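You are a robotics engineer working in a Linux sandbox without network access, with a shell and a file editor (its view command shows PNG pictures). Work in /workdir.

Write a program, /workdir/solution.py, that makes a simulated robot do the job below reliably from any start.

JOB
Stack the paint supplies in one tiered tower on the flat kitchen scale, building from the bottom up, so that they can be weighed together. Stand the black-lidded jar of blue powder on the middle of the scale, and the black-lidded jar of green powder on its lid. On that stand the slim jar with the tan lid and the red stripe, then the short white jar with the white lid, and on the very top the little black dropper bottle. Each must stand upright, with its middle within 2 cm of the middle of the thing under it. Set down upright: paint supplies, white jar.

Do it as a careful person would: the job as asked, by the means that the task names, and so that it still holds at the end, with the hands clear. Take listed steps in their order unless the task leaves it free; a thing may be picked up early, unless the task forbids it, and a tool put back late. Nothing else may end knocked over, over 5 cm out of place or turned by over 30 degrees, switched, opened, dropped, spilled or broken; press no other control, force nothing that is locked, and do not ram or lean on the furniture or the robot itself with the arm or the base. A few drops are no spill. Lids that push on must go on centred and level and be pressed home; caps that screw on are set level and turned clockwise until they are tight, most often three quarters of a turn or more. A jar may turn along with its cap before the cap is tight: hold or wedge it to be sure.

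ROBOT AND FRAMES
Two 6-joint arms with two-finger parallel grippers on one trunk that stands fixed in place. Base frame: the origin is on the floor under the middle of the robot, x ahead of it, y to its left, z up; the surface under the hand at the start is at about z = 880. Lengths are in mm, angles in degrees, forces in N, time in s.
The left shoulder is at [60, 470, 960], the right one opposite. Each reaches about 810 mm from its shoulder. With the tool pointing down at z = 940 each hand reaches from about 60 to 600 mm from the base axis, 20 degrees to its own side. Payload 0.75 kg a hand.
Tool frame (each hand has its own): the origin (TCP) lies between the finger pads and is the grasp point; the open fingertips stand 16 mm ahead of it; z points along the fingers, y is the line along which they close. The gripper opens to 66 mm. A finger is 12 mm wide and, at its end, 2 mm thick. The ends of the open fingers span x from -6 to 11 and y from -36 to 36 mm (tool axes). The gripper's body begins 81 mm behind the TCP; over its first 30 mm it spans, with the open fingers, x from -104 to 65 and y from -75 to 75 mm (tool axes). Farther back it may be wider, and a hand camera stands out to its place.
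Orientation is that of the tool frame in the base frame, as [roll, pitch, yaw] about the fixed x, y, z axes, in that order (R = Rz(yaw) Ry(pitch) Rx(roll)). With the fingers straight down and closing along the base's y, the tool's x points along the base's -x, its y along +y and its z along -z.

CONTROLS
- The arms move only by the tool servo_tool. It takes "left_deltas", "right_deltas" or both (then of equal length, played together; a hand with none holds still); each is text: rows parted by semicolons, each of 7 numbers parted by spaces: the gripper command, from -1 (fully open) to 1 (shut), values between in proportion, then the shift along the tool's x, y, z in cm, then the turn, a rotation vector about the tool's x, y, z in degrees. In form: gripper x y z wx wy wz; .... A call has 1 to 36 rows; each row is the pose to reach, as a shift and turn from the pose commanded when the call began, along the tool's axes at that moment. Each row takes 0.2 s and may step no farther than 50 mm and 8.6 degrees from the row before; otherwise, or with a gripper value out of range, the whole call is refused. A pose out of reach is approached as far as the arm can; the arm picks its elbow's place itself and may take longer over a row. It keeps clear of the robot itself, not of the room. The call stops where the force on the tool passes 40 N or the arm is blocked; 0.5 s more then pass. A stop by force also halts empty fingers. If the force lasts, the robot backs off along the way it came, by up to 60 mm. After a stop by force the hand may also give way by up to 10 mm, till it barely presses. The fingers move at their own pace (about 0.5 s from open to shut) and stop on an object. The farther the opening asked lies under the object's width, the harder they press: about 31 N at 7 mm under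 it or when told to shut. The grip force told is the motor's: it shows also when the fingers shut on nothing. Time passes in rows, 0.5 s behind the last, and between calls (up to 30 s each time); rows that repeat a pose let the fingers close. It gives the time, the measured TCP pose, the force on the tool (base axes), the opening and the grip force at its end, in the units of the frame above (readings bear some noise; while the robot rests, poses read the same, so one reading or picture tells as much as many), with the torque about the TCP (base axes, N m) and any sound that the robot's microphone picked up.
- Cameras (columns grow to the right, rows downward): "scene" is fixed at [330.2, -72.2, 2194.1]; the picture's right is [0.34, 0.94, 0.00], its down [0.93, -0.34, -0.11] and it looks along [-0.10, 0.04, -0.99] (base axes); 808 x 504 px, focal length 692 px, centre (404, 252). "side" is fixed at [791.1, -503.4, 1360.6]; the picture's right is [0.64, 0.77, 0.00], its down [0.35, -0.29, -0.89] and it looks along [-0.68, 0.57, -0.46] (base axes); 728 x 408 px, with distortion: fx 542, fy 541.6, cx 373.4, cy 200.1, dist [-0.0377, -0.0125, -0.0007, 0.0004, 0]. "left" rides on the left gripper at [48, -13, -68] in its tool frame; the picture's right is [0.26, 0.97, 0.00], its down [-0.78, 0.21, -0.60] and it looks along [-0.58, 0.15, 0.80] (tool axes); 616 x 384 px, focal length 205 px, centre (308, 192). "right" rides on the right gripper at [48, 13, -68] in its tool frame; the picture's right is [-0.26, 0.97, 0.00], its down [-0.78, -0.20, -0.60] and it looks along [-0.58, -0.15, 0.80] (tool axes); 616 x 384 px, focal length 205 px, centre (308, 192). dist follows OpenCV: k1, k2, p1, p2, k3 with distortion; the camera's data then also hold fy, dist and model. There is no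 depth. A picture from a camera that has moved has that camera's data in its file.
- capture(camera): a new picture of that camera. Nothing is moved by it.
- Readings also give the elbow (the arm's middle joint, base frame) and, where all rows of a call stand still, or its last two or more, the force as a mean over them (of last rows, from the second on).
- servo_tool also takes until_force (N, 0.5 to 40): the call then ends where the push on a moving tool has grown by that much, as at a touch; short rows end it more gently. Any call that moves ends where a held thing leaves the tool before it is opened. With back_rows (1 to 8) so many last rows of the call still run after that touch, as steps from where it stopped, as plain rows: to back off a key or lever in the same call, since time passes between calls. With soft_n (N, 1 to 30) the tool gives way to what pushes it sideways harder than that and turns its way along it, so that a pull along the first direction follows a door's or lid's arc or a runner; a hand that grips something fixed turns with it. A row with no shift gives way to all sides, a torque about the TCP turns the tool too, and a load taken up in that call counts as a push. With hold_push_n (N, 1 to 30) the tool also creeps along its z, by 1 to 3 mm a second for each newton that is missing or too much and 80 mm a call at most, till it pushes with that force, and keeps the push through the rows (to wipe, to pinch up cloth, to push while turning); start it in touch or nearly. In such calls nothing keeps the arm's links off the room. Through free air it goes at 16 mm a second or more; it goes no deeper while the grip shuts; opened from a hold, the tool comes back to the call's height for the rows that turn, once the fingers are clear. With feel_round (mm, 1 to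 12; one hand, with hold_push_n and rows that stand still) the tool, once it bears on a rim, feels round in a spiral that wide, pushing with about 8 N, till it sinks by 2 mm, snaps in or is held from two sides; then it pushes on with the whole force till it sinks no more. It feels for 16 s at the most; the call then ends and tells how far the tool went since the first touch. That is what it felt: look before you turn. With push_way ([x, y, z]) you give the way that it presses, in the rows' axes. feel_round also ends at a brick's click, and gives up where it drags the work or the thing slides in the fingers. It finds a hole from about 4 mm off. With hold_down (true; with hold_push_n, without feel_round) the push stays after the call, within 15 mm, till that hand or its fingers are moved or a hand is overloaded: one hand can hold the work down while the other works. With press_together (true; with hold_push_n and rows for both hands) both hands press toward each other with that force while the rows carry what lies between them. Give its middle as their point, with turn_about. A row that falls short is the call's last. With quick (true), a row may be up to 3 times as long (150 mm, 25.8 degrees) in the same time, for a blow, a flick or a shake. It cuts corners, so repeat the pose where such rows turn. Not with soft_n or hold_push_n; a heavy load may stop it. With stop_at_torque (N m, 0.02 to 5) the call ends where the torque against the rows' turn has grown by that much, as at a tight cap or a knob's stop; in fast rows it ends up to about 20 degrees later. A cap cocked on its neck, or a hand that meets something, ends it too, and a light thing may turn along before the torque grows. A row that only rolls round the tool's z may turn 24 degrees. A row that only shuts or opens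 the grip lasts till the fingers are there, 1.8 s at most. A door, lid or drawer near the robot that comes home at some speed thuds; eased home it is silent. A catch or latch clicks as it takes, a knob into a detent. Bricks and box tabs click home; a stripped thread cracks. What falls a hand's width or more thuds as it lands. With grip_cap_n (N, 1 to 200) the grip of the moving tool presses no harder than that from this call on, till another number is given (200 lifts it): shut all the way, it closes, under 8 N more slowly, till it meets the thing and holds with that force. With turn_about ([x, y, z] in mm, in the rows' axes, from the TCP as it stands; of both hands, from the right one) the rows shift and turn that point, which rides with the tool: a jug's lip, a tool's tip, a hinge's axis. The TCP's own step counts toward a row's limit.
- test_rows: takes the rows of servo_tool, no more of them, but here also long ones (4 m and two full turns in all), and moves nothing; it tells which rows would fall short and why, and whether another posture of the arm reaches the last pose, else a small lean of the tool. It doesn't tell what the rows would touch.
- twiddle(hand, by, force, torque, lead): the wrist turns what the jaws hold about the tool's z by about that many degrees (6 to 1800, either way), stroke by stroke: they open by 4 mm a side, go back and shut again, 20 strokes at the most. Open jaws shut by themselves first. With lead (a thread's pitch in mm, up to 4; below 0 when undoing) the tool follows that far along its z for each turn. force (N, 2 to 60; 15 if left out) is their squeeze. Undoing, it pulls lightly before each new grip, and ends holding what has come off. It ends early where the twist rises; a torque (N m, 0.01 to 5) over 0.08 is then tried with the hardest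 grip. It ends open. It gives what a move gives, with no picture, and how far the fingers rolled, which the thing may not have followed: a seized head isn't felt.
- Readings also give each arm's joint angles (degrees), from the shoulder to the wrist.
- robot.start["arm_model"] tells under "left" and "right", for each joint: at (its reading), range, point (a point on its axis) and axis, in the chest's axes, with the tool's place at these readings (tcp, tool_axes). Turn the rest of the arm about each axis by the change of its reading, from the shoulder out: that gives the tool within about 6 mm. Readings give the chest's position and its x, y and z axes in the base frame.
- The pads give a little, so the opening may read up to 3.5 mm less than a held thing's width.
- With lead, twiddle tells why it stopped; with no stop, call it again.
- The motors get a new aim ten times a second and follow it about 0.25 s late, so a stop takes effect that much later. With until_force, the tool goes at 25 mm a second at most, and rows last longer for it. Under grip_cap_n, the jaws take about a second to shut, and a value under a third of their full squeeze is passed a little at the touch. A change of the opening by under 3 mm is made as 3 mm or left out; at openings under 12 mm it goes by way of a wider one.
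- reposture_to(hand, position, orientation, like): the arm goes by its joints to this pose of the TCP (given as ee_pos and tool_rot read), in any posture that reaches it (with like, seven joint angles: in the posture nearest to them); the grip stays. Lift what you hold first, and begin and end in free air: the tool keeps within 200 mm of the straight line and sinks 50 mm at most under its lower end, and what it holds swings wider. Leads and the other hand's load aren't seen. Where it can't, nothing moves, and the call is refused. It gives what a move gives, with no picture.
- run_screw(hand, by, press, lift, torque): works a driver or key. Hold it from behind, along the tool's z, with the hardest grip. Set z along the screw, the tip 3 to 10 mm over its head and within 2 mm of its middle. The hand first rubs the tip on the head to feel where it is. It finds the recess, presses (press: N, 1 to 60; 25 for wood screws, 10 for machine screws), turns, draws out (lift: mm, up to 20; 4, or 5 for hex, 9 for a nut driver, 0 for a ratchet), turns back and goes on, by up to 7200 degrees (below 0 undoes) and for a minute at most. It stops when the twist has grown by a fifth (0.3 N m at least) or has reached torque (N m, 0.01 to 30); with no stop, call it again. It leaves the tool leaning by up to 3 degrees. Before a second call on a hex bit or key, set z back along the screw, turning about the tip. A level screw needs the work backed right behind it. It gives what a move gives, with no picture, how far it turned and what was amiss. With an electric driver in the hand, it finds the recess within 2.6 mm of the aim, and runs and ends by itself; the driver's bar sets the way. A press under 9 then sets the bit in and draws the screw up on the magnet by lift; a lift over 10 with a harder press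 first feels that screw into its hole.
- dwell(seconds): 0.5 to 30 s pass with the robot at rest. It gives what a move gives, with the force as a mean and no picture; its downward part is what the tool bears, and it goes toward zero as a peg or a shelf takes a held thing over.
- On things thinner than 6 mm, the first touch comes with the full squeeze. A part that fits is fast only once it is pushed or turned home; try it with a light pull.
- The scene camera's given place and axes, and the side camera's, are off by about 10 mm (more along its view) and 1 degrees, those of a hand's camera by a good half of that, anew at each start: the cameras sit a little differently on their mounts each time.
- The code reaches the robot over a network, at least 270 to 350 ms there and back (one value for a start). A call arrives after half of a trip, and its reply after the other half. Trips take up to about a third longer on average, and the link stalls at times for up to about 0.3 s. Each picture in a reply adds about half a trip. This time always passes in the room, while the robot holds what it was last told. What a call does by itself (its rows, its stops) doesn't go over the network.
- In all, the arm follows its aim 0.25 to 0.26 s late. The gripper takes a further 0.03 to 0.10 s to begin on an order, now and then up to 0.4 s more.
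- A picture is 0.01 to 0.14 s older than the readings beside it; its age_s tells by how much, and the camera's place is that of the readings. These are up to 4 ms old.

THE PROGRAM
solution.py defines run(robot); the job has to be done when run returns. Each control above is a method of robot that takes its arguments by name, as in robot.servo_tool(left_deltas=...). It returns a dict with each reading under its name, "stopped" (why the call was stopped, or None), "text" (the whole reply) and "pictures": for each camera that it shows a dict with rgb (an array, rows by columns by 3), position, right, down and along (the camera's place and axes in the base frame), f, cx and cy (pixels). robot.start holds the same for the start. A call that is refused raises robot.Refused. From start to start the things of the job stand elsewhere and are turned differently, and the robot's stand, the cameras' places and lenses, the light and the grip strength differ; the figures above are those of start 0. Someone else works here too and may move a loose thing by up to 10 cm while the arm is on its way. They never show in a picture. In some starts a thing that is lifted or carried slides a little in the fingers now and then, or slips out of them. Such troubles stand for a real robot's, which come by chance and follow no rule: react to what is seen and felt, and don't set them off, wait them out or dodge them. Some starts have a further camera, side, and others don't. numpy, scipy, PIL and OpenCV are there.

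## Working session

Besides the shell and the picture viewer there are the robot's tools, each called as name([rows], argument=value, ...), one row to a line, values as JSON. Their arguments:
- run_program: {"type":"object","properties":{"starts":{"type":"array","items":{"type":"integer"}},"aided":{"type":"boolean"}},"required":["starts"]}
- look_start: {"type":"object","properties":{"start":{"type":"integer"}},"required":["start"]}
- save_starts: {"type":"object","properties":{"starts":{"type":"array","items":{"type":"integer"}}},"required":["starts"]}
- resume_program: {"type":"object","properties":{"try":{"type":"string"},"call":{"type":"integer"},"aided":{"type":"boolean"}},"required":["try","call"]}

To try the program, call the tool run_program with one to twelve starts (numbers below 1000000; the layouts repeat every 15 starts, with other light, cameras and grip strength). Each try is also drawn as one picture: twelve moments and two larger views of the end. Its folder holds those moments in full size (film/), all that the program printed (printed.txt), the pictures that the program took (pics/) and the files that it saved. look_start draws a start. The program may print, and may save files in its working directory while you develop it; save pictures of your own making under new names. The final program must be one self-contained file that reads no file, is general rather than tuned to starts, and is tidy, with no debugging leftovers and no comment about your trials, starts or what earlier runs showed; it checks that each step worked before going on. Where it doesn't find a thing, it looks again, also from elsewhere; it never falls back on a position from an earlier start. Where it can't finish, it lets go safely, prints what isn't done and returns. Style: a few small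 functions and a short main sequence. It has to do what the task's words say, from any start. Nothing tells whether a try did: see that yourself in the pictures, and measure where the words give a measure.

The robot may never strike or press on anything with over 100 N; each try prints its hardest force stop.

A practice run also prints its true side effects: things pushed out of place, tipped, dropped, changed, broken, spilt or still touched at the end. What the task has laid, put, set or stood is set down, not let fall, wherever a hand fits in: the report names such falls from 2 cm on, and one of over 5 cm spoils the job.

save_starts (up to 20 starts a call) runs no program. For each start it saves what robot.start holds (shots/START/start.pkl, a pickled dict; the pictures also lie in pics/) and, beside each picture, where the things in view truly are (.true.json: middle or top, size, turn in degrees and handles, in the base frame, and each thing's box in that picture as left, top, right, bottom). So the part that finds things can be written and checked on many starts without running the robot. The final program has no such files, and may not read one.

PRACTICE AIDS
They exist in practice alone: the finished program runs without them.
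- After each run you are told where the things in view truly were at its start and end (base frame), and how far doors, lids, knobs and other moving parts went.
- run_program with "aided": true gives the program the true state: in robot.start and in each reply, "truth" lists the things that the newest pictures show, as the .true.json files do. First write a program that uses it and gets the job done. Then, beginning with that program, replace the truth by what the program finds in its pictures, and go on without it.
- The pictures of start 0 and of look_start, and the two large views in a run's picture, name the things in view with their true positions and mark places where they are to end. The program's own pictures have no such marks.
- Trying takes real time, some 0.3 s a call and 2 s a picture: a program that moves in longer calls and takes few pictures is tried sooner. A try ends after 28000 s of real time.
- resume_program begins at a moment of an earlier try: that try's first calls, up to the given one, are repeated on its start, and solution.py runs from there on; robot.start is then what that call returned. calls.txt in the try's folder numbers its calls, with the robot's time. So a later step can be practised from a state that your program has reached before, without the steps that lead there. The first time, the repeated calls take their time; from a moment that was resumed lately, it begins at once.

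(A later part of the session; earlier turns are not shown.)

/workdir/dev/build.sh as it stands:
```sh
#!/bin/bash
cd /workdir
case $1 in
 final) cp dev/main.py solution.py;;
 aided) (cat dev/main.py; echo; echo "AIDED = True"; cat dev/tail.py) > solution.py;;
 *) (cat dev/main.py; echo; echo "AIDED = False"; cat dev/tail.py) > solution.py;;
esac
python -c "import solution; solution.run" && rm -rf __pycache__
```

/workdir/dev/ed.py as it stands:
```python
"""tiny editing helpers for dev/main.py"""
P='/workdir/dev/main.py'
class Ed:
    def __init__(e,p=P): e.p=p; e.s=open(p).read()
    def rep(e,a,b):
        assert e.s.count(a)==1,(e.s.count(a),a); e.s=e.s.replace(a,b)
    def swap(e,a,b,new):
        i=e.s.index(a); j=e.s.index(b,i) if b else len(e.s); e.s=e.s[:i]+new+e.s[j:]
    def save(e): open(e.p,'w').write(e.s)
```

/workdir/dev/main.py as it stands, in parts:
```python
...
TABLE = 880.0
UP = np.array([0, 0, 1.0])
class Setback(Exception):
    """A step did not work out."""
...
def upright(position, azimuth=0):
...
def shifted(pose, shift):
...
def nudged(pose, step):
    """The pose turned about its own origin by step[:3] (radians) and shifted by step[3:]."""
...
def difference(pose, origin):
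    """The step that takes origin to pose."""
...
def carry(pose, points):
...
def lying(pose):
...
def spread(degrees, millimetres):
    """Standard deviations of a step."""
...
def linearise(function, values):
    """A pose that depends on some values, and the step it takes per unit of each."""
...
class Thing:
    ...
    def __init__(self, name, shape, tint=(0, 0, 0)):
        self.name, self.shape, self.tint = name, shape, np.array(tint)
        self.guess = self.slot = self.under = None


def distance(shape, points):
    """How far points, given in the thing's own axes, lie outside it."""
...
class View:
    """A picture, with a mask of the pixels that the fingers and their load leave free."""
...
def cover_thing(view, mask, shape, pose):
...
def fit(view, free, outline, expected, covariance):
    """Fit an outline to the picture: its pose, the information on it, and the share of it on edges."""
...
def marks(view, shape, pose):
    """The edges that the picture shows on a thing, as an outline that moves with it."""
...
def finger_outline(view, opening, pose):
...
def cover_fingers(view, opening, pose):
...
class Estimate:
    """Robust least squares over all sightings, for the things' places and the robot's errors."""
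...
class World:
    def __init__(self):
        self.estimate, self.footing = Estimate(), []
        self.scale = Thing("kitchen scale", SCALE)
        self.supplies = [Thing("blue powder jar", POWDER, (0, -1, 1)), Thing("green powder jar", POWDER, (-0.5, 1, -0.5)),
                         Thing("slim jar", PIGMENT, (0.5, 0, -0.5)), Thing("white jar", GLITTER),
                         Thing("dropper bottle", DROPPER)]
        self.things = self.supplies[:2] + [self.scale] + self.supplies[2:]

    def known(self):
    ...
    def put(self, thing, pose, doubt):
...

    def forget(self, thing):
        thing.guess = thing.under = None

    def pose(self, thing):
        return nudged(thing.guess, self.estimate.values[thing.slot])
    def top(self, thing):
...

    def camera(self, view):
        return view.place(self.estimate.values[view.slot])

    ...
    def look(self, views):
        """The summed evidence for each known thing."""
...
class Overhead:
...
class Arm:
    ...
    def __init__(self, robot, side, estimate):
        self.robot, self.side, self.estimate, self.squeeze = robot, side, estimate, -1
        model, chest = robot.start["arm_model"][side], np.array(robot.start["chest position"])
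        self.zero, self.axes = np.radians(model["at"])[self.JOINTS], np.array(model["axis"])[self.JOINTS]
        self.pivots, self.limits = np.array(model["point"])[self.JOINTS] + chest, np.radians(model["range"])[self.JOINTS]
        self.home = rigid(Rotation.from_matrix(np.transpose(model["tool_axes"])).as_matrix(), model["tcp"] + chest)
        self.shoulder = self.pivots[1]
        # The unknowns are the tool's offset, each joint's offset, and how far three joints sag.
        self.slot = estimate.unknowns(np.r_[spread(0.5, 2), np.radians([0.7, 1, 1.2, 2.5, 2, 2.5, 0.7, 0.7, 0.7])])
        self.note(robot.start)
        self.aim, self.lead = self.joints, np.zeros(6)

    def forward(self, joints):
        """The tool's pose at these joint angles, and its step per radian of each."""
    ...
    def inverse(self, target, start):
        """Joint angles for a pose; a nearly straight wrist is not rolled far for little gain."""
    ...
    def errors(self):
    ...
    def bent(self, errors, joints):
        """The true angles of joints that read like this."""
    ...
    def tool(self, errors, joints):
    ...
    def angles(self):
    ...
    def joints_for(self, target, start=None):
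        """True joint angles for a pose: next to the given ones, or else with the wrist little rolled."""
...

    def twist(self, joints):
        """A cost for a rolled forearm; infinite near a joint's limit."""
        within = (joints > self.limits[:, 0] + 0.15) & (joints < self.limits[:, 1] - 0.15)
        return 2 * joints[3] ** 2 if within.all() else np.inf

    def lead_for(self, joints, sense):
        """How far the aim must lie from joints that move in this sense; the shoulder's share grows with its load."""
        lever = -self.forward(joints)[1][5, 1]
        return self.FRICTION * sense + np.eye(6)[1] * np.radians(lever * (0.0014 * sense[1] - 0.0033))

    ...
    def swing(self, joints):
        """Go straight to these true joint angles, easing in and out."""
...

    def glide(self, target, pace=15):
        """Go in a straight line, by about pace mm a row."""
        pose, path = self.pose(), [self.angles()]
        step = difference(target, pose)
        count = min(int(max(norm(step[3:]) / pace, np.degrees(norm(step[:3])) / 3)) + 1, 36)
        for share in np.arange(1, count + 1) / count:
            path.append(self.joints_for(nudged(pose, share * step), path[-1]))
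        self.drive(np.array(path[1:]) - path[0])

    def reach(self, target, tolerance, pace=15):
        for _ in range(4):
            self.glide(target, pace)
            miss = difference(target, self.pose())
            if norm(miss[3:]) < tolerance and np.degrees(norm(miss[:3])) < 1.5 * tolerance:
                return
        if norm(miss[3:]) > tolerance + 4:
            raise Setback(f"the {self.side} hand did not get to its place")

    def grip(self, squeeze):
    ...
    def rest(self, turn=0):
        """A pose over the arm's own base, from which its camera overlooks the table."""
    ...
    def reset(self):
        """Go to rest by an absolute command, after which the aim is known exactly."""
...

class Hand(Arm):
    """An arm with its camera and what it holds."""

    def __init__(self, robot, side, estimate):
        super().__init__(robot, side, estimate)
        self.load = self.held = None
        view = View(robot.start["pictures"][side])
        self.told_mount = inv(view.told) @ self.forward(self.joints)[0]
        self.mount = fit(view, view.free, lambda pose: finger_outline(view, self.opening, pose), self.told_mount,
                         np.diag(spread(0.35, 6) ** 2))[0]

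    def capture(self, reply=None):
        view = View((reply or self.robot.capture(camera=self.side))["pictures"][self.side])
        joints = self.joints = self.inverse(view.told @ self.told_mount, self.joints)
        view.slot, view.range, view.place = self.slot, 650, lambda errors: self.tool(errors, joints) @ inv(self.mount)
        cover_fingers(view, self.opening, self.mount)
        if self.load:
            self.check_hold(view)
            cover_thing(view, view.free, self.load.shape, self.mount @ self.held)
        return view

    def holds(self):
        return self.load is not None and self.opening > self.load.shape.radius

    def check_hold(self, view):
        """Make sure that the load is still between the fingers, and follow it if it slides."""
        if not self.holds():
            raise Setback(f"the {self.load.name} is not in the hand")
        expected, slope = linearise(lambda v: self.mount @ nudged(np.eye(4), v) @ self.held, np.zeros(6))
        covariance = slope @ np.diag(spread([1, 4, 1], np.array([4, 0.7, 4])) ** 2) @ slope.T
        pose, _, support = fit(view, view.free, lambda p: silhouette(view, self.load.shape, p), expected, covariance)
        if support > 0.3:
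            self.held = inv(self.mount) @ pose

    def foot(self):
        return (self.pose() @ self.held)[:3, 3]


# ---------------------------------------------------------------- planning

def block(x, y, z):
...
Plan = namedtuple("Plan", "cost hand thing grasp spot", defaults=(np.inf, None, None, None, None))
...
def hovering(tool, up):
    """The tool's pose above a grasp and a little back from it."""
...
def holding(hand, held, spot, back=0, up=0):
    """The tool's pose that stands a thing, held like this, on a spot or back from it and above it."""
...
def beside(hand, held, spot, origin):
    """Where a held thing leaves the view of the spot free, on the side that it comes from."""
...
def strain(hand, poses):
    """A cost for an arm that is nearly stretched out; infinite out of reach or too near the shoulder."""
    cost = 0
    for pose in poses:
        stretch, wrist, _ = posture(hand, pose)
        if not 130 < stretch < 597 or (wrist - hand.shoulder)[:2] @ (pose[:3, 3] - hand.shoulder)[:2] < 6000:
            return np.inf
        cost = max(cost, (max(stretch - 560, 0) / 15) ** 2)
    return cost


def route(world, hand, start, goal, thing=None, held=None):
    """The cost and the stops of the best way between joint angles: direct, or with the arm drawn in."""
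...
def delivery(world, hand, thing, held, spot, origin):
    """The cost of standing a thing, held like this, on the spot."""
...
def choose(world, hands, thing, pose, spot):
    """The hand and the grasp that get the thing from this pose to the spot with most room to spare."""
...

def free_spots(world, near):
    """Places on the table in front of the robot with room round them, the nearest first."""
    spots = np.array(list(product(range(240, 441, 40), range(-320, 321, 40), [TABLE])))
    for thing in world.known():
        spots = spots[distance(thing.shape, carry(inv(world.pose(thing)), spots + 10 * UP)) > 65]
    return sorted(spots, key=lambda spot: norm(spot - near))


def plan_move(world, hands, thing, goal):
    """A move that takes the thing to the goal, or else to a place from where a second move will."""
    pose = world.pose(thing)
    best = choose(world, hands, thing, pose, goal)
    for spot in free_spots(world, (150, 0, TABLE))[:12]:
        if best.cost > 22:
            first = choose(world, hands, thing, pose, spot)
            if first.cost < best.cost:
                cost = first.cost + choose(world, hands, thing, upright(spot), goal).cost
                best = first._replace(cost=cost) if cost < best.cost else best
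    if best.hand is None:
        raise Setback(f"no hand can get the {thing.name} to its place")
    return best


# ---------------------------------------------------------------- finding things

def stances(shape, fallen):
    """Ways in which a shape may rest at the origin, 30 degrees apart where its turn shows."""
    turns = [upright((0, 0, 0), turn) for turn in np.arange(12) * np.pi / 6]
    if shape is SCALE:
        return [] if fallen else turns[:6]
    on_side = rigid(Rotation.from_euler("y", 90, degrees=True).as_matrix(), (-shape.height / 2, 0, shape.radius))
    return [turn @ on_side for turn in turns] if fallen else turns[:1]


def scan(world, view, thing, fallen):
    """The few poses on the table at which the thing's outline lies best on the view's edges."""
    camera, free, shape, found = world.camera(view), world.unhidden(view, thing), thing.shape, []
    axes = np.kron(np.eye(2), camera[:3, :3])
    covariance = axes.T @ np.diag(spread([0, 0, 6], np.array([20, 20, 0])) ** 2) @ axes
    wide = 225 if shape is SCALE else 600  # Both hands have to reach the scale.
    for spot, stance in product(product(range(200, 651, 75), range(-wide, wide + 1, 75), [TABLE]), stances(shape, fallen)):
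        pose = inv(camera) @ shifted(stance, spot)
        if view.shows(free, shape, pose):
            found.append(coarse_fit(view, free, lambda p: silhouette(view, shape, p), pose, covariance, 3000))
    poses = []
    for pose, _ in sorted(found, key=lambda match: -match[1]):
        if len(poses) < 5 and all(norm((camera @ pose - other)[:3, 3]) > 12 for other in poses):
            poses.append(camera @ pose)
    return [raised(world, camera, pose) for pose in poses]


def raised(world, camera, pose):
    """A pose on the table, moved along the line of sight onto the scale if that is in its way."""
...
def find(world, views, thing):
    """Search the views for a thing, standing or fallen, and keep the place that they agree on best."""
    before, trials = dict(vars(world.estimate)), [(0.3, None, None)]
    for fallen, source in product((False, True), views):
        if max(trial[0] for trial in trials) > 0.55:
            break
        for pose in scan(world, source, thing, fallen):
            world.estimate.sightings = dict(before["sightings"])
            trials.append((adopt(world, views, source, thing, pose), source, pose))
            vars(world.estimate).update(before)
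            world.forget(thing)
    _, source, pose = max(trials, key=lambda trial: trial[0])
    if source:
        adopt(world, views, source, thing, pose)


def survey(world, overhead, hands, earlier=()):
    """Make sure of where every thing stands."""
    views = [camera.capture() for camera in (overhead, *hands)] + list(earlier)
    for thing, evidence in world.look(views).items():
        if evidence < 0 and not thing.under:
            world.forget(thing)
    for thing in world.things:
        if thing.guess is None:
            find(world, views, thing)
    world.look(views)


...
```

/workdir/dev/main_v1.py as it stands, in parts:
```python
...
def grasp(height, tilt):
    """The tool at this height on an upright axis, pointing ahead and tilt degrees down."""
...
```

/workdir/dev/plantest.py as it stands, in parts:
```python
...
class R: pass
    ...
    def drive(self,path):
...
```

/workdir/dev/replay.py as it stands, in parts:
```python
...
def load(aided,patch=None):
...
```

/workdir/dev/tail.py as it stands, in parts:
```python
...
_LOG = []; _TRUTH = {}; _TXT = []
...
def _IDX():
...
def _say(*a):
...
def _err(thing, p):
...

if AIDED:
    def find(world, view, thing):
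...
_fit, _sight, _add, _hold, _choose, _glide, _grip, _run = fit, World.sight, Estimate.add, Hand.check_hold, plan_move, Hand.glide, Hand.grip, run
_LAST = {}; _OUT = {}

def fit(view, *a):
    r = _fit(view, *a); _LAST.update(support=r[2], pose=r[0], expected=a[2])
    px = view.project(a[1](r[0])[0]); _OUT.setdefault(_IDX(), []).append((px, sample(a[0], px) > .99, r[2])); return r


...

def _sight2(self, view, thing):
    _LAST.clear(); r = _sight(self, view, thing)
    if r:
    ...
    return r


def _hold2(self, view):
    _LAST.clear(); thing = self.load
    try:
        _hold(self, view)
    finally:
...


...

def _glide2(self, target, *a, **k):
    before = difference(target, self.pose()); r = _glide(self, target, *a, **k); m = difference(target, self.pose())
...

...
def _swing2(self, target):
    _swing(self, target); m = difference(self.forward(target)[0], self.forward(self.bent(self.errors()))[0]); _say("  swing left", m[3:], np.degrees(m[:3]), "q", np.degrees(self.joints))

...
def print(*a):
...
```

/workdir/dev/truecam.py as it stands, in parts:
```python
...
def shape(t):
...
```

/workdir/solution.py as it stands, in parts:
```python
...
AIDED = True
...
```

```bash
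cd /workdir && python - <<'E'
import sys; sys.path.insert(0,'dev'); from ed import Ed
e=Ed()
e.rep("        self.guess = self.slot = self.under = None\n","        self.guess = self.slot = None\n")
e.rep('''    def forget(self, thing):
        thing.guess = thing.under = None

''','')
e.s=e.s.replace("world.forget(thing)","thing.guess = None")
e.rep('''    def camera(self, view):''','''    def offset(self, thing, under):
        """How far a thing's foot is from the middle of another's top."""
        if thing.guess is None or under.guess is None or lying(thing.guess) or lying(under.guess):
            return np.inf
        return norm(self.pose(thing)[:3, 3] - self.top(under))

    def loaded(self, under):
        return any(self.offset(thing, under) < 25 and thing.guess[2, 3] > TABLE + 10 for thing in self.supplies)

    def tower(self):
        """The scale and the supplies that stand on it in their order; one on top has to be well centred."""
        tower = [self.scale]
        for thing in self.supplies:
            if self.offset(thing, tower[-1]) > (19 if self.loaded(thing) else 11):
                break
            tower.append(thing)
        return tower

    def camera(self, view):''')
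e.rep("self.estimate, self.footing = Estimate(), []","self.estimate, self.ground = Estimate(), None")

e.swap("    def glide(self","    def reach(",'''    def glide(self, target, pace=15):
        """Go in a straight line, by about pace mm a row, as far as the joints allow."""
        pose, path = self.pose(), [self.angles()]
        step = difference(target, pose)
        count = min(int(max(norm(step[3:]) / pace, np.degrees(norm(step[:3])) / 3)) + 1, 36)
        for share in np.arange(1, count + 1) / count:
            joints = self.joints_for(nudged(pose, share * step), path[-1])
            if abs(joints - path[-1]).max() > 0.3 or (self.slack(joints) < np.minimum(self.slack(path[0]), 0.05)).any():
                break
            path.append(joints)
        if len(path) > 1:
            self.drive(np.array(path[1:]) - path[0])

''')
e.swap("    def twist(self","    def lead_for(",'''    def slack(self, joints):
        """How far each joint is from its limits."""
        return np.minimum(joints - self.limits[:, 0], self.limits[:, 1] - joints)

    def twist(self, joints):
        """A cost for a rolled forearm; infinite near a joint's limit."""
        return 2 * joints[3] ** 2 if self.slack(joints).min() > 0.15 else np.inf

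''')
e.rep("        self.shoulder = self.pivots[1]\n","        self.shoulder, self.limits[2, 0] = self.pivots[1], np.radians(18)  # The elbow is never quite straightened.\n")

e.swap("class Hand(Arm):","# ---------------------------------------------------------------- planning",'''class Hand(Arm):
    """An arm with its camera and what it holds."""

    def __init__(self, robot, side, estimate):
        super().__init__(robot, side, estimate)
        self.load = self.held = self.marks = None
        view = View(robot.start["pictures"][side])
        self.told_mount = inv(view.told) @ self.forward(self.joints)[0]
        self.mount = fit(view, view.free, lambda pose: finger_outline(view, self.opening, pose), self.told_mount,
                         np.diag(spread(0.35, 6) ** 2))[0]

    def capture(self, reply=None):
        view = View((reply or self.robot.capture(camera=self.side))["pictures"][self.side])
        joints = self.joints = self.inverse(view.told @ self.told_mount, self.joints)
        view.slot, view.range, view.place = self.slot, 650, lambda errors: self.tool(errors, joints) @ inv(self.mount)
        cover_fingers(view, self.opening, self.mount)
        if self.load:
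            self.check_hold(view)
            cover_thing(view, view.free, self.load.shape, self.mount @ self.held)
        return view

    def take(self, thing, pose, height):
        """Shut the fingers on a thing, which centres it at this height, and note how it looks between them."""
        self.grip(1)
        view = self.capture()
        self.load, self.held = thing, inv(self.pose()) @ pose
        self.held[1, 3] -= carry(self.held, UP * height)[1]
        self.marks = marks(view, thing.shape, self.mount @ self.held) if self.holds() else None
        self.check_hold(view)

    def holds(self):
        return self.load is not None and self.opening > self.load.shape.radius

    def check_hold(self, view):
        """Make sure that the load is still between the fingers, and follow it if it slides."""
        if not self.holds():
            raise Setback(f"the {self.load.name} is not in the hand")
        if self.marks:
            expected, slope = linearise(lambda v: self.mount @ nudged(np.eye(4), v) @ self.held, np.zeros(6))
            covariance = slope @ np.diag(spread([0.5, 4, 0.5], np.array([4, 0.3, 4])) ** 2) @ slope.T
            pose, _, support = fit(view, view.free, self.marks, expected, covariance)
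            if support < 0.2:
                self.marks = None
                raise Setback(f"the {self.load.name} has slid far in the hand")
            self.held = inv(self.mount) @ pose

    def foot(self):
        return (self.pose() @ self.held)[:3, 3]


''')
e.rep("if not 130 < stretch < 597","if not 130 < stretch < 592")
e.swap("def free_spots(","# ---------------------------------------------------------------- finding",'''def free_spots(world, near):
    """Places with room round them, the nearest first, within the ground that the things first stood on."""
    spots = np.array([spot for spot in product(range(200, 651, 35), range(-595, 596, 35), [TABLE])
                      if cv2.pointPolygonTest(world.ground, spot[:2], True) > -15])
    for thing in world.known():
        pose = inv(world.pose(thing))
        spots = spots[distance(thing.shape, carry(pose, spots + 10 * UP)) > (45 if thing is world.scale else 70)]
    return sorted(spots, key=lambda spot: norm(spot - near))


def plan_move(world, hands, thing, goal):
    """A move that takes the thing to the goal, or else to a place from where a second move will."""
    pose = world.pose(thing)
    best = choose(world, hands, thing, pose, goal)
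    for spot in free_spots(world, (150, 0, TABLE))[:16]:
        if best.cost > 24:
            first = choose(world, hands, thing, pose, spot)
            if first.cost < best.cost:
                cost = first.cost + choose(world, hands, thing, upright(spot), goal).cost
                best = first._replace(cost=cost) if cost < best.cost else best
    return best


def plan_clearing(world, hands, thing, goal):
    """A move that takes the loose supply nearest to the thing or its goal out of the way."""
    def gap(point):
        return min(norm((point - place)[:2]) for place in (world.pose(thing)[:3, 3], goal))

    loose = [other for other in world.known() if other not in world.tower() + [thing] and not world.loaded(other)]
    for other in sorted(loose, key=lambda other: gap(world.top(other))):
        spots = [spot for spot in free_spots(world, world.top(other)) if gap(spot) > gap(world.top(other)) + 50]
        plan = min((choose(world, hands, other, world.pose(other), spot) for spot in spots[:6]),
                   key=lambda plan: plan.cost, default=Plan())
        if plan.hand and gap(world.top(other)) < 170:
            return plan
    raise Setback(f"no hand can get the {thing.name} to its place")


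''')
e.rep('''    return [raised(world, camera, pose) for pose in poses]
''','''    poses = [raised(world, camera, pose) for pose in poses]
    if world.scale.guess is not None and not fallen:
        poses.append(upright(world.top(world.tower()[-1])))
    return poses
''')
e.rep('"""The few poses on the table at which the thing\'s outline lies best on the view\'s edges."""','"""Poses worth trying: the few at which the thing\'s outline lies best on the view\'s edges, and the tower\'s top."""')
e.rep("for fallen, source in product((False, True), views):","for fallen, source in product((False, True), views[:3]):")
e.swap("def survey(",None,'''def survey(world, overhead, hands, earlier):
    """Make sure of where every thing stands, looking from other angles as long as one is missing."""
    for turn in (-22, 20, -45, 0):
        views = [camera.capture() for camera in (overhead, *hands)] + earlier
        while gone := [thing for thing, evidence in world.look(views).items() if evidence < 0 and not world.loaded(thing)]:
            for thing in gone:
                thing.guess = None
        for thing in world.things:
            if thing.guess is None:
                find(world, views, thing)
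        if len(world.known()) == len(world.things):
            break
        earlier = views[1:]
        for hand in hands:
            travel(world, hand, hand.rest(turn))
    if world.ground is None and world.known():
        world.ground = cv2.convexHull(np.float32([world.pose(thing)[:2, 3] for thing in world.known()]))


# ---------------------------------------------------------------- the steps

def travel(world, hand, target):
    for joints in route(world, hand, hand.angles(), hand.joints_for(target), hand.load, hand.held)[1]:
        hand.swing(joints)


def check(world, hand, thing):
    """Take a look from the hand and make sure that it does not speak against the thing's place."""
    if world.look([hand.capture()]).get(thing, 0) < -0.02:
        thing.guess = thing.guess if world.loaded(thing) else None
        raise Setback(f"the {thing.name} is not where it was")


def pick(world, plan):
    """Close in on the thing, looking at it on the way, take it and lift it."""
    hand, thing = plan.hand, plan.thing
    travel(world, hand, hovering(world.pose(thing) @ plan.grasp, 130))
    for up, tolerance in ((75, 5), (40, 2.5), (18, 1.5), (0, 1.5)):
        check(world, hand, thing)
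        hand.reach(hovering(world.pose(thing) @ plan.grasp, up), tolerance, pace=5 + up / 7)
    pose, thing.guess = world.pose(thing), None
    hand.take(thing, pose, plan.grasp[2, 3])
    taken = hand.pose()
    for pose in (shifted(taken, 30 * UP), hovering(taken, 130)):
        hand.glide(pose, pace=10)
        hand.capture()


def lower(hand, level):
    """Lower the load in small steps until it sinks no more."""
    stalls = 0
    for _ in range(10):
        height = hand.foot()[2]
        hand.glide(shifted(hand.pose(), -2.5 * UP), pace=1.3)
        stalls += height - hand.foot()[2] < 1
        if stalls and hand.foot()[2] < level + 1.5 * stalls:
            return
    raise Setback(f"the {hand.load.name} found nothing to stand on")


def deliver(world, hand, spot, under=None):
    """Stand the load on a spot, which may be the top of a thing that is then looked at on the way, and draw back."""
    travel(world, hand, beside(hand, hand.held, spot, hand.foot()))
    for up, tolerance in ((22, 4), (6, 2)):
        check(world, hand, under)
        spot = world.top(under) if under else spot
        hand.reach(holding(hand, hand.held, spot, up=up), tolerance, pace=4 + up / 2)
    lower(hand, spot[2])
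    hand.capture()
    thing, place = hand.load, hand.foot()
    hand.grip(-1)
    hand.load = None
    world.put(thing, upright((*place[:2], spot[2])), 3)
    hand.glide(holding(hand, hand.held, place, 80, 25), pace=8)
    world.look([hand.capture()])
    travel(world, hand, hand.rest())


def stack(world, hands, thing, under):
    """Make the next move towards standing the thing on the other."""
    for needed in (thing, under):
        if needed.guess is None:
            raise Setback(f"the {needed.name} is nowhere to be seen")
    goal = world.top(under)
    plan = Plan() if world.loaded(thing) else plan_move(world, hands, thing, goal)
    plan = plan if plan.hand else plan_clearing(world, hands, thing, goal)
    pick(world, plan)
    deliver(world, plan.hand, plan.spot, under if plan.spot is goal else None)


def withdraw(world, hand):
    """Back away, stand any load on a free place, and go to rest with open fingers."""
    if not hand.holds():
        hand.load = None
    if hand.pose()[2, 3] < hand.rest()[2, 3] - 40 or norm(hand.pose()[:3, 3] - hand.shoulder) > 400:
        hand.glide(shifted(hand.pose(), 20 * UP - 80 * hand.pose()[:3, 2]), pace=10)
    if hand.load:
        origin = hand.foot()
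        deliver(world, hand, min(free_spots(world, origin), key=lambda spot: norm(spot - hand.shoulder) / 80
                                 + delivery(world, hand, hand.load, hand.held, spot, origin)))
    travel(world, hand, hand.rest())
    hand.grip(-1)
    hand.reset()


def recover(world, hands, robot):
    """Withdraw both hands, trying again if that too meets with a setback."""
    for hand in hands:
        for _ in range(3):
            try:
                withdraw(world, hand)
                break
            except (Setback, robot.Refused) as setback:
                print(setback)


def run(robot):
    world = World()
    overhead = Overhead(robot, world.estimate)
    hands = [Hand(robot, side, world.estimate) for side in ("left", "right")]
    earlier = [hand.capture(robot.start) for hand in hands]
    for hand in hands:
        hand.reset()
    for moves_left in range(16, -1, -1):
        try:
            survey(world, overhead, hands, earlier)
            earlier, tower = [], world.tower()
            if len(tower) == len(world.things) or not moves_left:
                break
            stack(world, hands, world.supplies[len(tower) - 1], tower[-1])
        except (Setback, robot.Refused) as setback:
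            print(setback)
            recover(world, hands, robot)
    missing = [thing.name for thing in world.supplies if thing not in world.tower()]
    print("Not stacked: " + ", ".join(missing) if missing else "The tower is complete.")
''')
e.save()
E
cat dev/plantest.py | head -50; cat dev/layouts.py | head -30
```

```text
import sys,pickle,time; sys.path.insert(0,'/workdir/dev')
import main
from main import *
from layouts import layout
class R: pass
r=R(); r.start=pickle.load(open('/workdir/shots/0/start.pkl','rb'))
def setup(k,rng=None):
    w=World(); hands=[Hand(r,s,w.estimate) for s in('left','right')]
    L=layout(k); g=lambda n:[t for (m,c),t in L.items() if m==n]
    pw=sorted(g('powder paint jar'),key=lambda t:-t['centre'][1])
    for th,t in zip(w.things,pw+g('pigment jar')+g('glitter jar')+g('scent dropper')+g('kitchen scale')):
        w.put(th,upright(t['centre'][:2]+[880],np.radians(t['yaw'])),1)
    for h in hands: h.joints=np.r_[np.radians(48),h.DRAWN_IN]; h.opening=66
    return w,hands
def simulate(w,hands):
    out=[]; M=dict(dip=0,step=0,turn=0,j46=0,gap=999,swings=0)
    def drive(self,path):
        P=[self.forward(self.joints+d)[0] for d in np.vstack([np.zeros(6),path])]; z=np.array([p[2,3] for p in P])
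        M['dip']=max(M['dip'],min(z[0],z[-1])-z.min()); D=np.array([difference(b,a) for a,b in zip(P,P[1:])])
        M['step']=max(M['step'],norm(D[:,3:],axis=1).max()); M['turn']=max(M['turn'],np.degrees(norm(D[:,:3],axis=1).max()))
        if sys._getframe(1).f_code.co_name=='swing':
            M['swings']+=1; body=GRIPPER[self.side]
            if self.load: body=np.vstack([body]+[carry(self.held,p.points) for p in self.load.shape.parts])
            pts=np.vstack([carry(p,body) for p in P])
            for o in w.known(): M['gap']=min(M['gap'],distance(o.shape,carry(inv(w.pose(o)),pts)).min())
        self.joints=self.joints+path[-1]; M['j46']=max(M['j46'],np.degrees(abs(self.joints[[3,5]]).max()))
    Hand.drive=drive; Hand.capture=lambda s:None; World.look=lambda s,c:{t:True for t in s.things}
    def sd(world,hand,spot):
        hand.glide(holding(hand,hand.held,spot,up=22)); hand.glide(holding(hand,hand.held,spot)); th=hand.load; hand.load=None
        world.put(th,upright(spot),2); hand.glide(holding(hand,hand.held,spot,80,25))
    def pm(world,hands,thing,goal):
        p=PM(world,hands,thing,goal); G=p.grasp
        out.append('%s%s h%.0f a%.0f c%.0f%s'%(p.thing.name[0].upper(),p.hand.side[0],G[2,3],-np.degrees(np.arcsin(G[2,2])),p.cost,'' if p.spot is goal else ' RELAY%s'%p.spot[:2])); return p
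    main.set_down=sd; main.plan_move=pm
    for _ in range(10):
        steps=[s for s in zip(w.supplies,[w.scale]+w.supplies) if not s[0].under]
        if not steps: break
        try: main.stack(w,hands,*steps[0])
        except Setback as e: out.append('NONE '+str(e)); break
    return ' | '.join(out),{a:round(float(b)) for a,b in M.items()}
PM=main.plan_move
if __name__=='__main__':
  for k in map(int,sys.argv[1:] or range(15)):
    t0=time.time(); print(k,*simulate(*setup(k)),'%.0fs'%(time.time()-t0),flush=True)
import pickle,json,numpy as np,glob
def layout(k):
    seen={}
    for f in sorted(glob.glob(f'/workdir/shots/{k}/pics/*.true.json')):
        d=json.load(open(f))
        L=d if isinstance(d,list) else d.get('things',d)
        for t in L:
            if t['name'] in('lid','dropper cap') or 'size' not in t:continue
            seen[(t['name'],tuple(np.round(t['centre'][:2]).astype(int)))]=t
    return seen
if __name__=='__main__':
  for k in range(15):
    seen=layout(k)
    print(k,'; '.join(f"{n[:7]} {c[0]},{c[1]}"+(f" y{t['yaw']:.0f}" if 'scale' in n else '') for (n,c),t in sorted(seen.items()) if n[:4] in('powd','kitc','pigm','glit','scen')))
  allk={}
  for k in range(15):
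    for (n,c),t in layout(k).items():
        if n[:4] not in('powd','kitc','pigm','glit','scen'): allk.setdefault(n,[]).append((c,t['size'],t.get('foot_top_z')))
  for n,v in allk.items():
    c=np.array([a[0] for a in v]); print(n,len(v),c.min(0),c.max(0),v[0][1],v[0][2])
```

```bash
cd /workdir && python - <<'E'
import sys; sys.path.insert(0,'dev'); from ed import Ed
e=Ed(); e.rep(" < 25 and thing.guess[2, 3] > TABLE + 10 for"," < 25 for"); e.save()
e=Ed('dev/plantest.py')
e.rep("zip(w.things,pw","zip(w.supplies+[w.scale],pw")
e.rep("    return w,hands\n","    w.ground=cv2.convexHull(np.float32([w.pose(t)[:2,3] for t in w.known()]))\n    return w,hands\n")
e.swap("    Hand.drive=drive;","    return ' | '",'''    def take(s,thing,pose,h): s.load,s.held=thing,inv(s.pose())@pose
    def pk(world,p):
        G=p.grasp; out.append('%s%s h%.0f a%.0f c%.0f%s'%(p.thing.name[0].upper(),p.hand.side[0],G[2,3],-np.degrees(np.arcsin(G[2,2])),p.cost,'' if p.spot[2]>881 else ' RELAY%s'%p.spot[:2])); PK(world,p)
    Hand.drive=drive; Hand.capture=lambda s:None; World.look=lambda s,c:{}; Hand.take=take; main.lower=lambda h,l:h.glide(shifted(h.pose(),-6*UP)); main.pick=pk
    for _ in range(12):
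        t=w.tower()
        if len(t)==6: break
        try: main.stack(w,hands,w.supplies[len(t)-1],t[-1])
        except Setback as e: out.append('NONE '+str(e)); break
''')
e.rep("PM=main.plan_move","PK=main.pick"); e.save()
E
export OMP_NUM_THREADS=1 OPENBLAS_NUM_THREADS=1; (python dev/plantest.py 0 1 2 3 4 5 6 7 > /tmp/p1 2>&1 & python dev/plantest.py 8 9 10 11 12 13 14 >/tmp/p2 2>&1; wait); cat /tmp/p1 /tmp/p2
```

```text
0 Bl h44 a50 c5 | Gr h79 a55 c8 | Sr h46 a50 c4 | Wl h26 a40 c11 | Dl h26 a30 c9 {'dip': 0, 'step': 25, 'turn': 2, 'j46': 0, 'gap': 47, 'swings': 15} 3s
1 Bl h44 a45 c4 | Gr h79 a55 c9 | Sr h46 a45 c5 | Wl h26 a40 c10 | Dl h26 a30 c8 {'dip': 0, 'step': 24, 'turn': 2, 'j46': 26, 'gap': 46, 'swings': 15} 3s
2 Bl h44 a45 c6 | Gr h44 a55 c9 | Sr h46 a40 c6 | Wl h26 a45 c10 | Dl h26 a40 c8 {'dip': 0, 'step': 23, 'turn': 2, 'j46': 0, 'gap': 46, 'swings': 15} 4s
3 Bl h44 a50 c5 | Gr h79 a50 c9 | Sr h46 a40 c6 | Wl h26 a45 c10 | Dl h26 a40 c8 {'dip': 0, 'step': 23, 'turn': 2, 'j46': 0, 'gap': 47, 'swings': 15} 4s
4 Bl h44 a50 c6 | Gr h44 a50 c7 | Sr h46 a50 c4 | Wl h26 a35 c12 | Dl h26 a30 c11 {'dip': 0, 'step': 24, 'turn': 3, 'j46': 0, 'gap': 47, 'swings': 15} 3s
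5 Bl h44 a50 c6 | Gr h79 a55 c9 | Sr h46 a50 c6 | Wl h26 a40 c10 | Dl h26 a35 c8 {'dip': 0, 'step': 23, 'turn': 2, 'j46': 0, 'gap': 47, 'swings': 15} 3s
6 Bl h44 a45 c6 | Gr h44 a55 c9 | Sr h46 a45 c6 | Wl h26 a40 c11 | Dl h26 a30 c8 {'dip': 0, 'step': 25, 'turn': 2, 'j46': 26, 'gap': 46, 'swings': 15} 3s
7 Bl h44 a50 c6 | Gr h79 a55 c8 | Sr h46 a45 c5 | Wl h31 a35 c17 | Dl h43 a20 c14 {'dip': 0, 'step': 26, 'turn': 2, 'j46': 0, 'gap': 47, 'swings': 15} 4s
8 Bl h44 a45 c5 | Gr h44 a50 c7 | Sr h46 a50 c7 | Wl h26 a40 c10 | Dl h26 a30 c8 {'dip': 0, 'step': 24, 'turn': 2, 'j46': 0, 'gap': 46, 'swings': 15} 3s
9 Bl h44 a50 c5 | Gr h44 a55 c7 | Sr h46 a45 c5 | Wl h31 a30 c16 | Dl h43 a20 c14 {'dip': 0, 'step': 26, 'turn': 2, 'j46': 0, 'gap': 47, 'swings': 15} 4s
10 Bl h44 a45 c5 | Gr h79 a55 c11 | Sr h46 a45 c6 | Wl h26 a50 c10 | Dl h26 a40 c8 {'dip': 0, 'step': 22, 'turn': 3, 'j46': 45, 'gap': 46, 'swings': 15} 6s
11 Bl h44 a50 c5 | Gr h44 a55 c8 | Sr h46 a40 c6 | Wl h26 a45 c10 | Dl h26 a40 c8 {'dip': 0, 'step': 23, 'turn': 3, 'j46': 26, 'gap': 47, 'swings': 15} 3s
12 Bl h44 a50 c5 | Gr h79 a50 c10 | Sr h46 a40 c7 | Wl h31 a40 c11 | Dl h26 a35 c8 {'dip': 0, 'step': 24, 'turn': 3, 'j46': 0, 'gap': 47, 'swings': 15} 4s
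13 Bl h44 a45 c6 | Gr h79 a55 c8 | Sr h46 a50 c5 | Wl h26 a40 c11 | Dl h26 a30 c8 {'dip': 0, 'step': 24, 'turn': 2, 'j46': 0, 'gap': 46, 'swings': 15} 3s
14 Bl h44 a50 c6 | Gr h44 a50 c7 | Sr h46 a50 c5 | Wl h31 a30 c16 | Dl h43 a20 c14 {'dip': 0, 'step': 26, 'turn': 2, 'j46': 0, 'gap': 47, 'swings': 15} 4s
```

```bash
cd /workdir && ls runs/012_start1 | head -20; du -sh runs; df -h . | tail -1; python - <<'E'
import sys; sys.path.insert(0,'dev'); from ed import Ed
e=Ed('dev/tail.py')
e.swap("if AIDED:","_LAST = {}",'''_fit, _sight, _add, _hold, _pick, _glide, _grip, _run, _find, _adopt = fit, World.sight, Estimate.add, Hand.check_hold, pick, Hand.glide, Hand.grip, run, find, adopt
_QUIET = []


def adopt(world, views, source, thing, pose):
    r = _adopt(world, views, source, thing, pose); _QUIET.append((round(float(r), 2), views.index(source), "L" * int(lying(pose)), pose[:3, 3].round().astype(int).tolist())); return r


def find(world, views, thing):
    _QUIET.append((-9,)); _find(world, views, thing); best = sorted(_QUIET[:-1] if thing.guess is not None else _QUIET, reverse=True)[:3]; n = len(_QUIET); _QUIET.clear()
    _say("FIND", thing.name, "NOT" if thing.guess is None else _err(thing, world.pose(thing)[:3, 3]), n, best)


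''')
e.swap("def _sight2(","def _hold2(",'''def _sight2(self, view, thing, search=2):
    _LAST.clear(); r = _sight(self, view, thing, search)
    if _LAST and not _QUIET:
        _say(f"  sight {view.label} {thing.name[:7]} {'NEG' if r < 0 else 'ok'} s={_LAST['support']:.2f} chi={_LAST.get('misfit', -1):.1f} d={norm(_LAST['pose'][:3, 3]):.0f}",
             "miss", difference(_LAST['pose'], _LAST['expected'])[3:], _err(thing, self.pose(thing)[:3, 3]))
    return r


_view_init = View.__init__


def _view2(self, picture):
    _view_init(self, picture); self.label = _LOG[-1][1].get("camera", "start"); self.index = _IDX()


View.__init__ = _view2


''')
e.rep("_OUT.setdefault(_IDX(), [])","(_OUT.setdefault(view.index, []) if not _QUIET else [])")
e.swap("def plan_move(","def _glide2(",'''def pick(world, p):
    g = p.grasp; T = world.pose(p.thing) @ g; t = world.tower()
    _say("PLAN", p.thing.name, p.hand.side, "cost %.1f height %.0f tilt %.0f" % (p.cost, g[2, 3], -np.degrees(np.arcsin(g[2, 2]))), "q", np.degrees(p.hand.joints_for(T)), "spot", p.spot, "" if p.spot[2] > 881 else "RELAY", "LYING" * int(lying(p.thing.guess)),
         "offs", np.array([world.offset(a, b) for a, b in zip(t[1:], t)]))
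    _pick(world, p)


''')
e.rep("self.forward(self.bent(self.errors()))[0]","self.forward(self.angles())[0]")
e.save()
E
dev/build.sh dev
```

```text
calls.txt
film
film.png
log.pkl
out.pkl
pics
printed.txt
solution.py
trace.txt
1.3G	runs
/dev/vda        252G  2.9G   79G   4% /
```

run_program(starts=[7,14], aided=true)

```text
start 7: the program ran to its end; ended at 305 s after 186 calls; force stops 0; side effects: none; picture: runs/014_start7/film.png
truly, at the start (base frame, mm): powder paint jar middle [411.0, 259.0, 923.0], turned 90.0 degrees; kitchen scale middle [447.0, -19.0, 889.0], turned 23.0 degrees; powder paint jar middle [464.0, -274.0, 923.0], turned 117.0 degrees; lid middle [411.0, 259.0, 962.0], turned 90.0 degrees; pigment jar middle [364.0, -303.0, 921.0], turned 72.0 degrees; lid middle [464.0, -274.0, 962.0], turned 117.0 degrees; glitter jar middle [560.0, 170.0, 897.0], turned -90.0 degrees; lid middle [364.0, -303.0, 962.0], turned 72.0 degrees; scent dropper middle [500.0, 280.0, 902.0], turned -90.0 degrees; lid middle [560.0, 170.0, 913.0], turned -90.0 degrees; kitchen scale tare button middle [531.0, -77.0, 899.0], slid to -0.0 (shut 0.0, open 2.0); dropper cap middle [500.0, 280.0, 928.0], turned -90.0 degrees; gas valve knob middle [711.0, -232.0, 1076.0], turned to 90.0 degrees (shut 0.0, open 180.0); igniter button middle [712.0, -269.0, 1096.0], slid to -0.0 (shut 0.0, open 5.0); gas torch middle [719.0, -262.0, 1109.0], turned -75.0 degrees; locking forceps middle [644.0, 42.0, 886.0], turned -76.0 degrees
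truly, at the end (base frame, mm): powder paint jar middle [447.0, -18.0, 941.0], turned 69.0 degrees; kitchen scale middle [447.0, -19.0, 889.0], turned 23.0 degrees; powder paint jar middle [446.0, -22.0, 1030.0], turned 140.0 degrees; lid middle [447.0, -18.0, 980.0], turned 69.0 degrees; pigment jar middle [447.0, -26.0, 1118.0], turned 92.0 degrees; lid middle [446.0, -22.0, 1069.0], turned 140.0 degrees; glitter jar middle [445.0, -24.0, 1180.0], turned -111.0 degrees; lid middle [447.0, -26.0, 1159.0], turned 92.0 degrees; scent dropper middle [442.0, -21.0, 1223.0], turned -119.0 degrees; lid middle [445.0, -24.0, 1196.0], turned -111.0 degrees; dropper cap middle [442.0, -21.0, 1249.0], turned -119.0 degrees
truly, parts that move: kitchen scale tare button slides from 0 (shut) to 2 (open) mm: -0 at the start, -0 to -0 on the way, -0 at the end; gas valve knob turns from 0 (shut) to 180 (open) degrees: 90 at the start, 90 to 90 on the way, 90 at the end; igniter button slides from 0 (shut) to 5 (open) mm: -0 at the start, -0 to -0 on the way, -0 at the end; forceps ring handle turns from 0 (shut) to 24 (open) degrees: 0 at the start, 0 to 0 on the way, 0 at the end
The tower is complete.

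start 14: the program ran to its end; ended at 959 s after 271 calls; force stops 0; side effects: pigment jar tipped; pigment jar is still touched; pigment jar was dropped, not set down; picture: runs/014_start14/film.png
truly, at the start (base frame, mm): powder paint jar middle [242.0, 108.0, 923.0], turned -144.0 degrees; kitchen scale middle [403.0, -61.0, 889.0], turned 178.0 degrees; powder paint jar middle [416.0, -238.0, 923.0], turned 53.0 degrees; lid middle [242.0, 108.0, 962.0], turned -145.0 degrees; pigment jar middle [262.0, -183.0, 921.0], turned 45.0 degrees; lid middle [416.0, -238.0, 962.0], turned 53.0 degrees; glitter jar middle [460.0, 120.0, 897.0], turned -90.0 degrees; lid middle [262.0, -183.0, 962.0], turned 46.0 degrees; scent dropper middle [400.0, 230.0, 902.0], turned -90.0 degrees; lid middle [460.0, 120.0, 913.0], turned -90.0 degrees; kitchen scale tare button middle [351.0, 27.0, 899.0], slid to -0.0 (shut 0.0, open 2.0); dropper cap middle [400.0, 230.0, 928.0], turned -90.0 degrees; gas valve knob middle [611.0, -282.0, 1076.0], turned to 90.0 degrees (shut 0.0, open 180.0); igniter button middle [612.0, -319.0, 1096.0], slid to -0.0 (shut 0.0, open 5.0); gas torch middle [619.0, -312.0, 1109.0], turned -75.0 degrees; jig middle [582.0, -114.0, 889.0], turned -76.0 degrees
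truly, at the end (base frame, mm): powder paint jar middle [406.0, -64.0, 941.0], turned -139.0 degrees; kitchen scale middle [403.0, -61.0, 889.0], turned 178.0 degrees; powder paint jar middle [407.0, -63.0, 1030.0], turned 65.0 degrees; lid middle [406.0, -64.0, 980.0], turned -139.0 degrees; pigment jar middle [156.0, -203.0, 852.0], turned 149.0 degrees; lid middle [407.0, -63.0, 1069.0], turned 65.0 degrees; glitter jar middle [460.0, 120.0, 897.0], turned -90.0 degrees; lid middle [136.0, -238.0, 852.0], turned 149.0 degrees; scent dropper middle [400.0, 230.0, 902.0], turned -90.0 degrees; lid middle [460.0, 120.0, 913.0], turned -90.0 degrees; dropper cap middle [400.0, 230.0, 928.0], turned -90.0 degrees; kitchen scale tare button middle [351.0, 27.0, 899.0], slid to -0.0 (shut 0.0, open 2.0); skirt collar pack middle [535.0, 346.0, 897.0], turned -89.0 degrees; skirt collar pack middle [534.0, 396.0, 897.0], turned -89.0 degrees; bead string middle [536.0, 294.0, 896.0], turned -89.0 degrees; bead string middle [535.0, 285.0, 896.0], turned -89.0 degrees
truly, parts that move: kitchen scale tare button slides from 0 (shut) to 2 (open) mm: -0 at the start, -0 to -0 on the way, -0 at the end; gas valve knob turns from 0 (shut) to 180 (open) degrees: 90 at the start, 90 to 90 on the way, 90 at the end; igniter button slides from 0 (shut) to 5 (open) mm: -0 at the start, -0 to -0 on the way, -0 at the end; forceps ring handle turns from 0 (shut) to 24 (open) degrees: 0 at the start, 0 to 0 on the way, 0 at the end; powder box latch turns from 0 (shut) to 115 (open) degrees: 115 at the start, 115 to 115 on the way, 115 at the end; bead box lid turns from 0 (shut) to 110 (open) degrees: -0 at the start, -0 to -0 on the way, -0 at the end
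the right hand's move ended early: stopped in row 9 (right hand): the held thing left the tool; the commanded pose is now the measured one
the slim jar is nowhere to be seen
the slim jar is nowhere to be seen
the slim jar is nowhere to be seen
no hand can get the slim jar to its place
no hand can get the slim jar to its place
no hand can get the slim jar to its place
no hand can get the slim jar to its place
no hand can get the slim jar to its place
no hand can get the slim jar to its place
no hand can get the slim jar to its place
no hand can get the slim jar to its place
no hand can get the slim jar to its place
no hand can get the slim jar to its place
Not stacked: slim jar, white jar, dropper bottle
```

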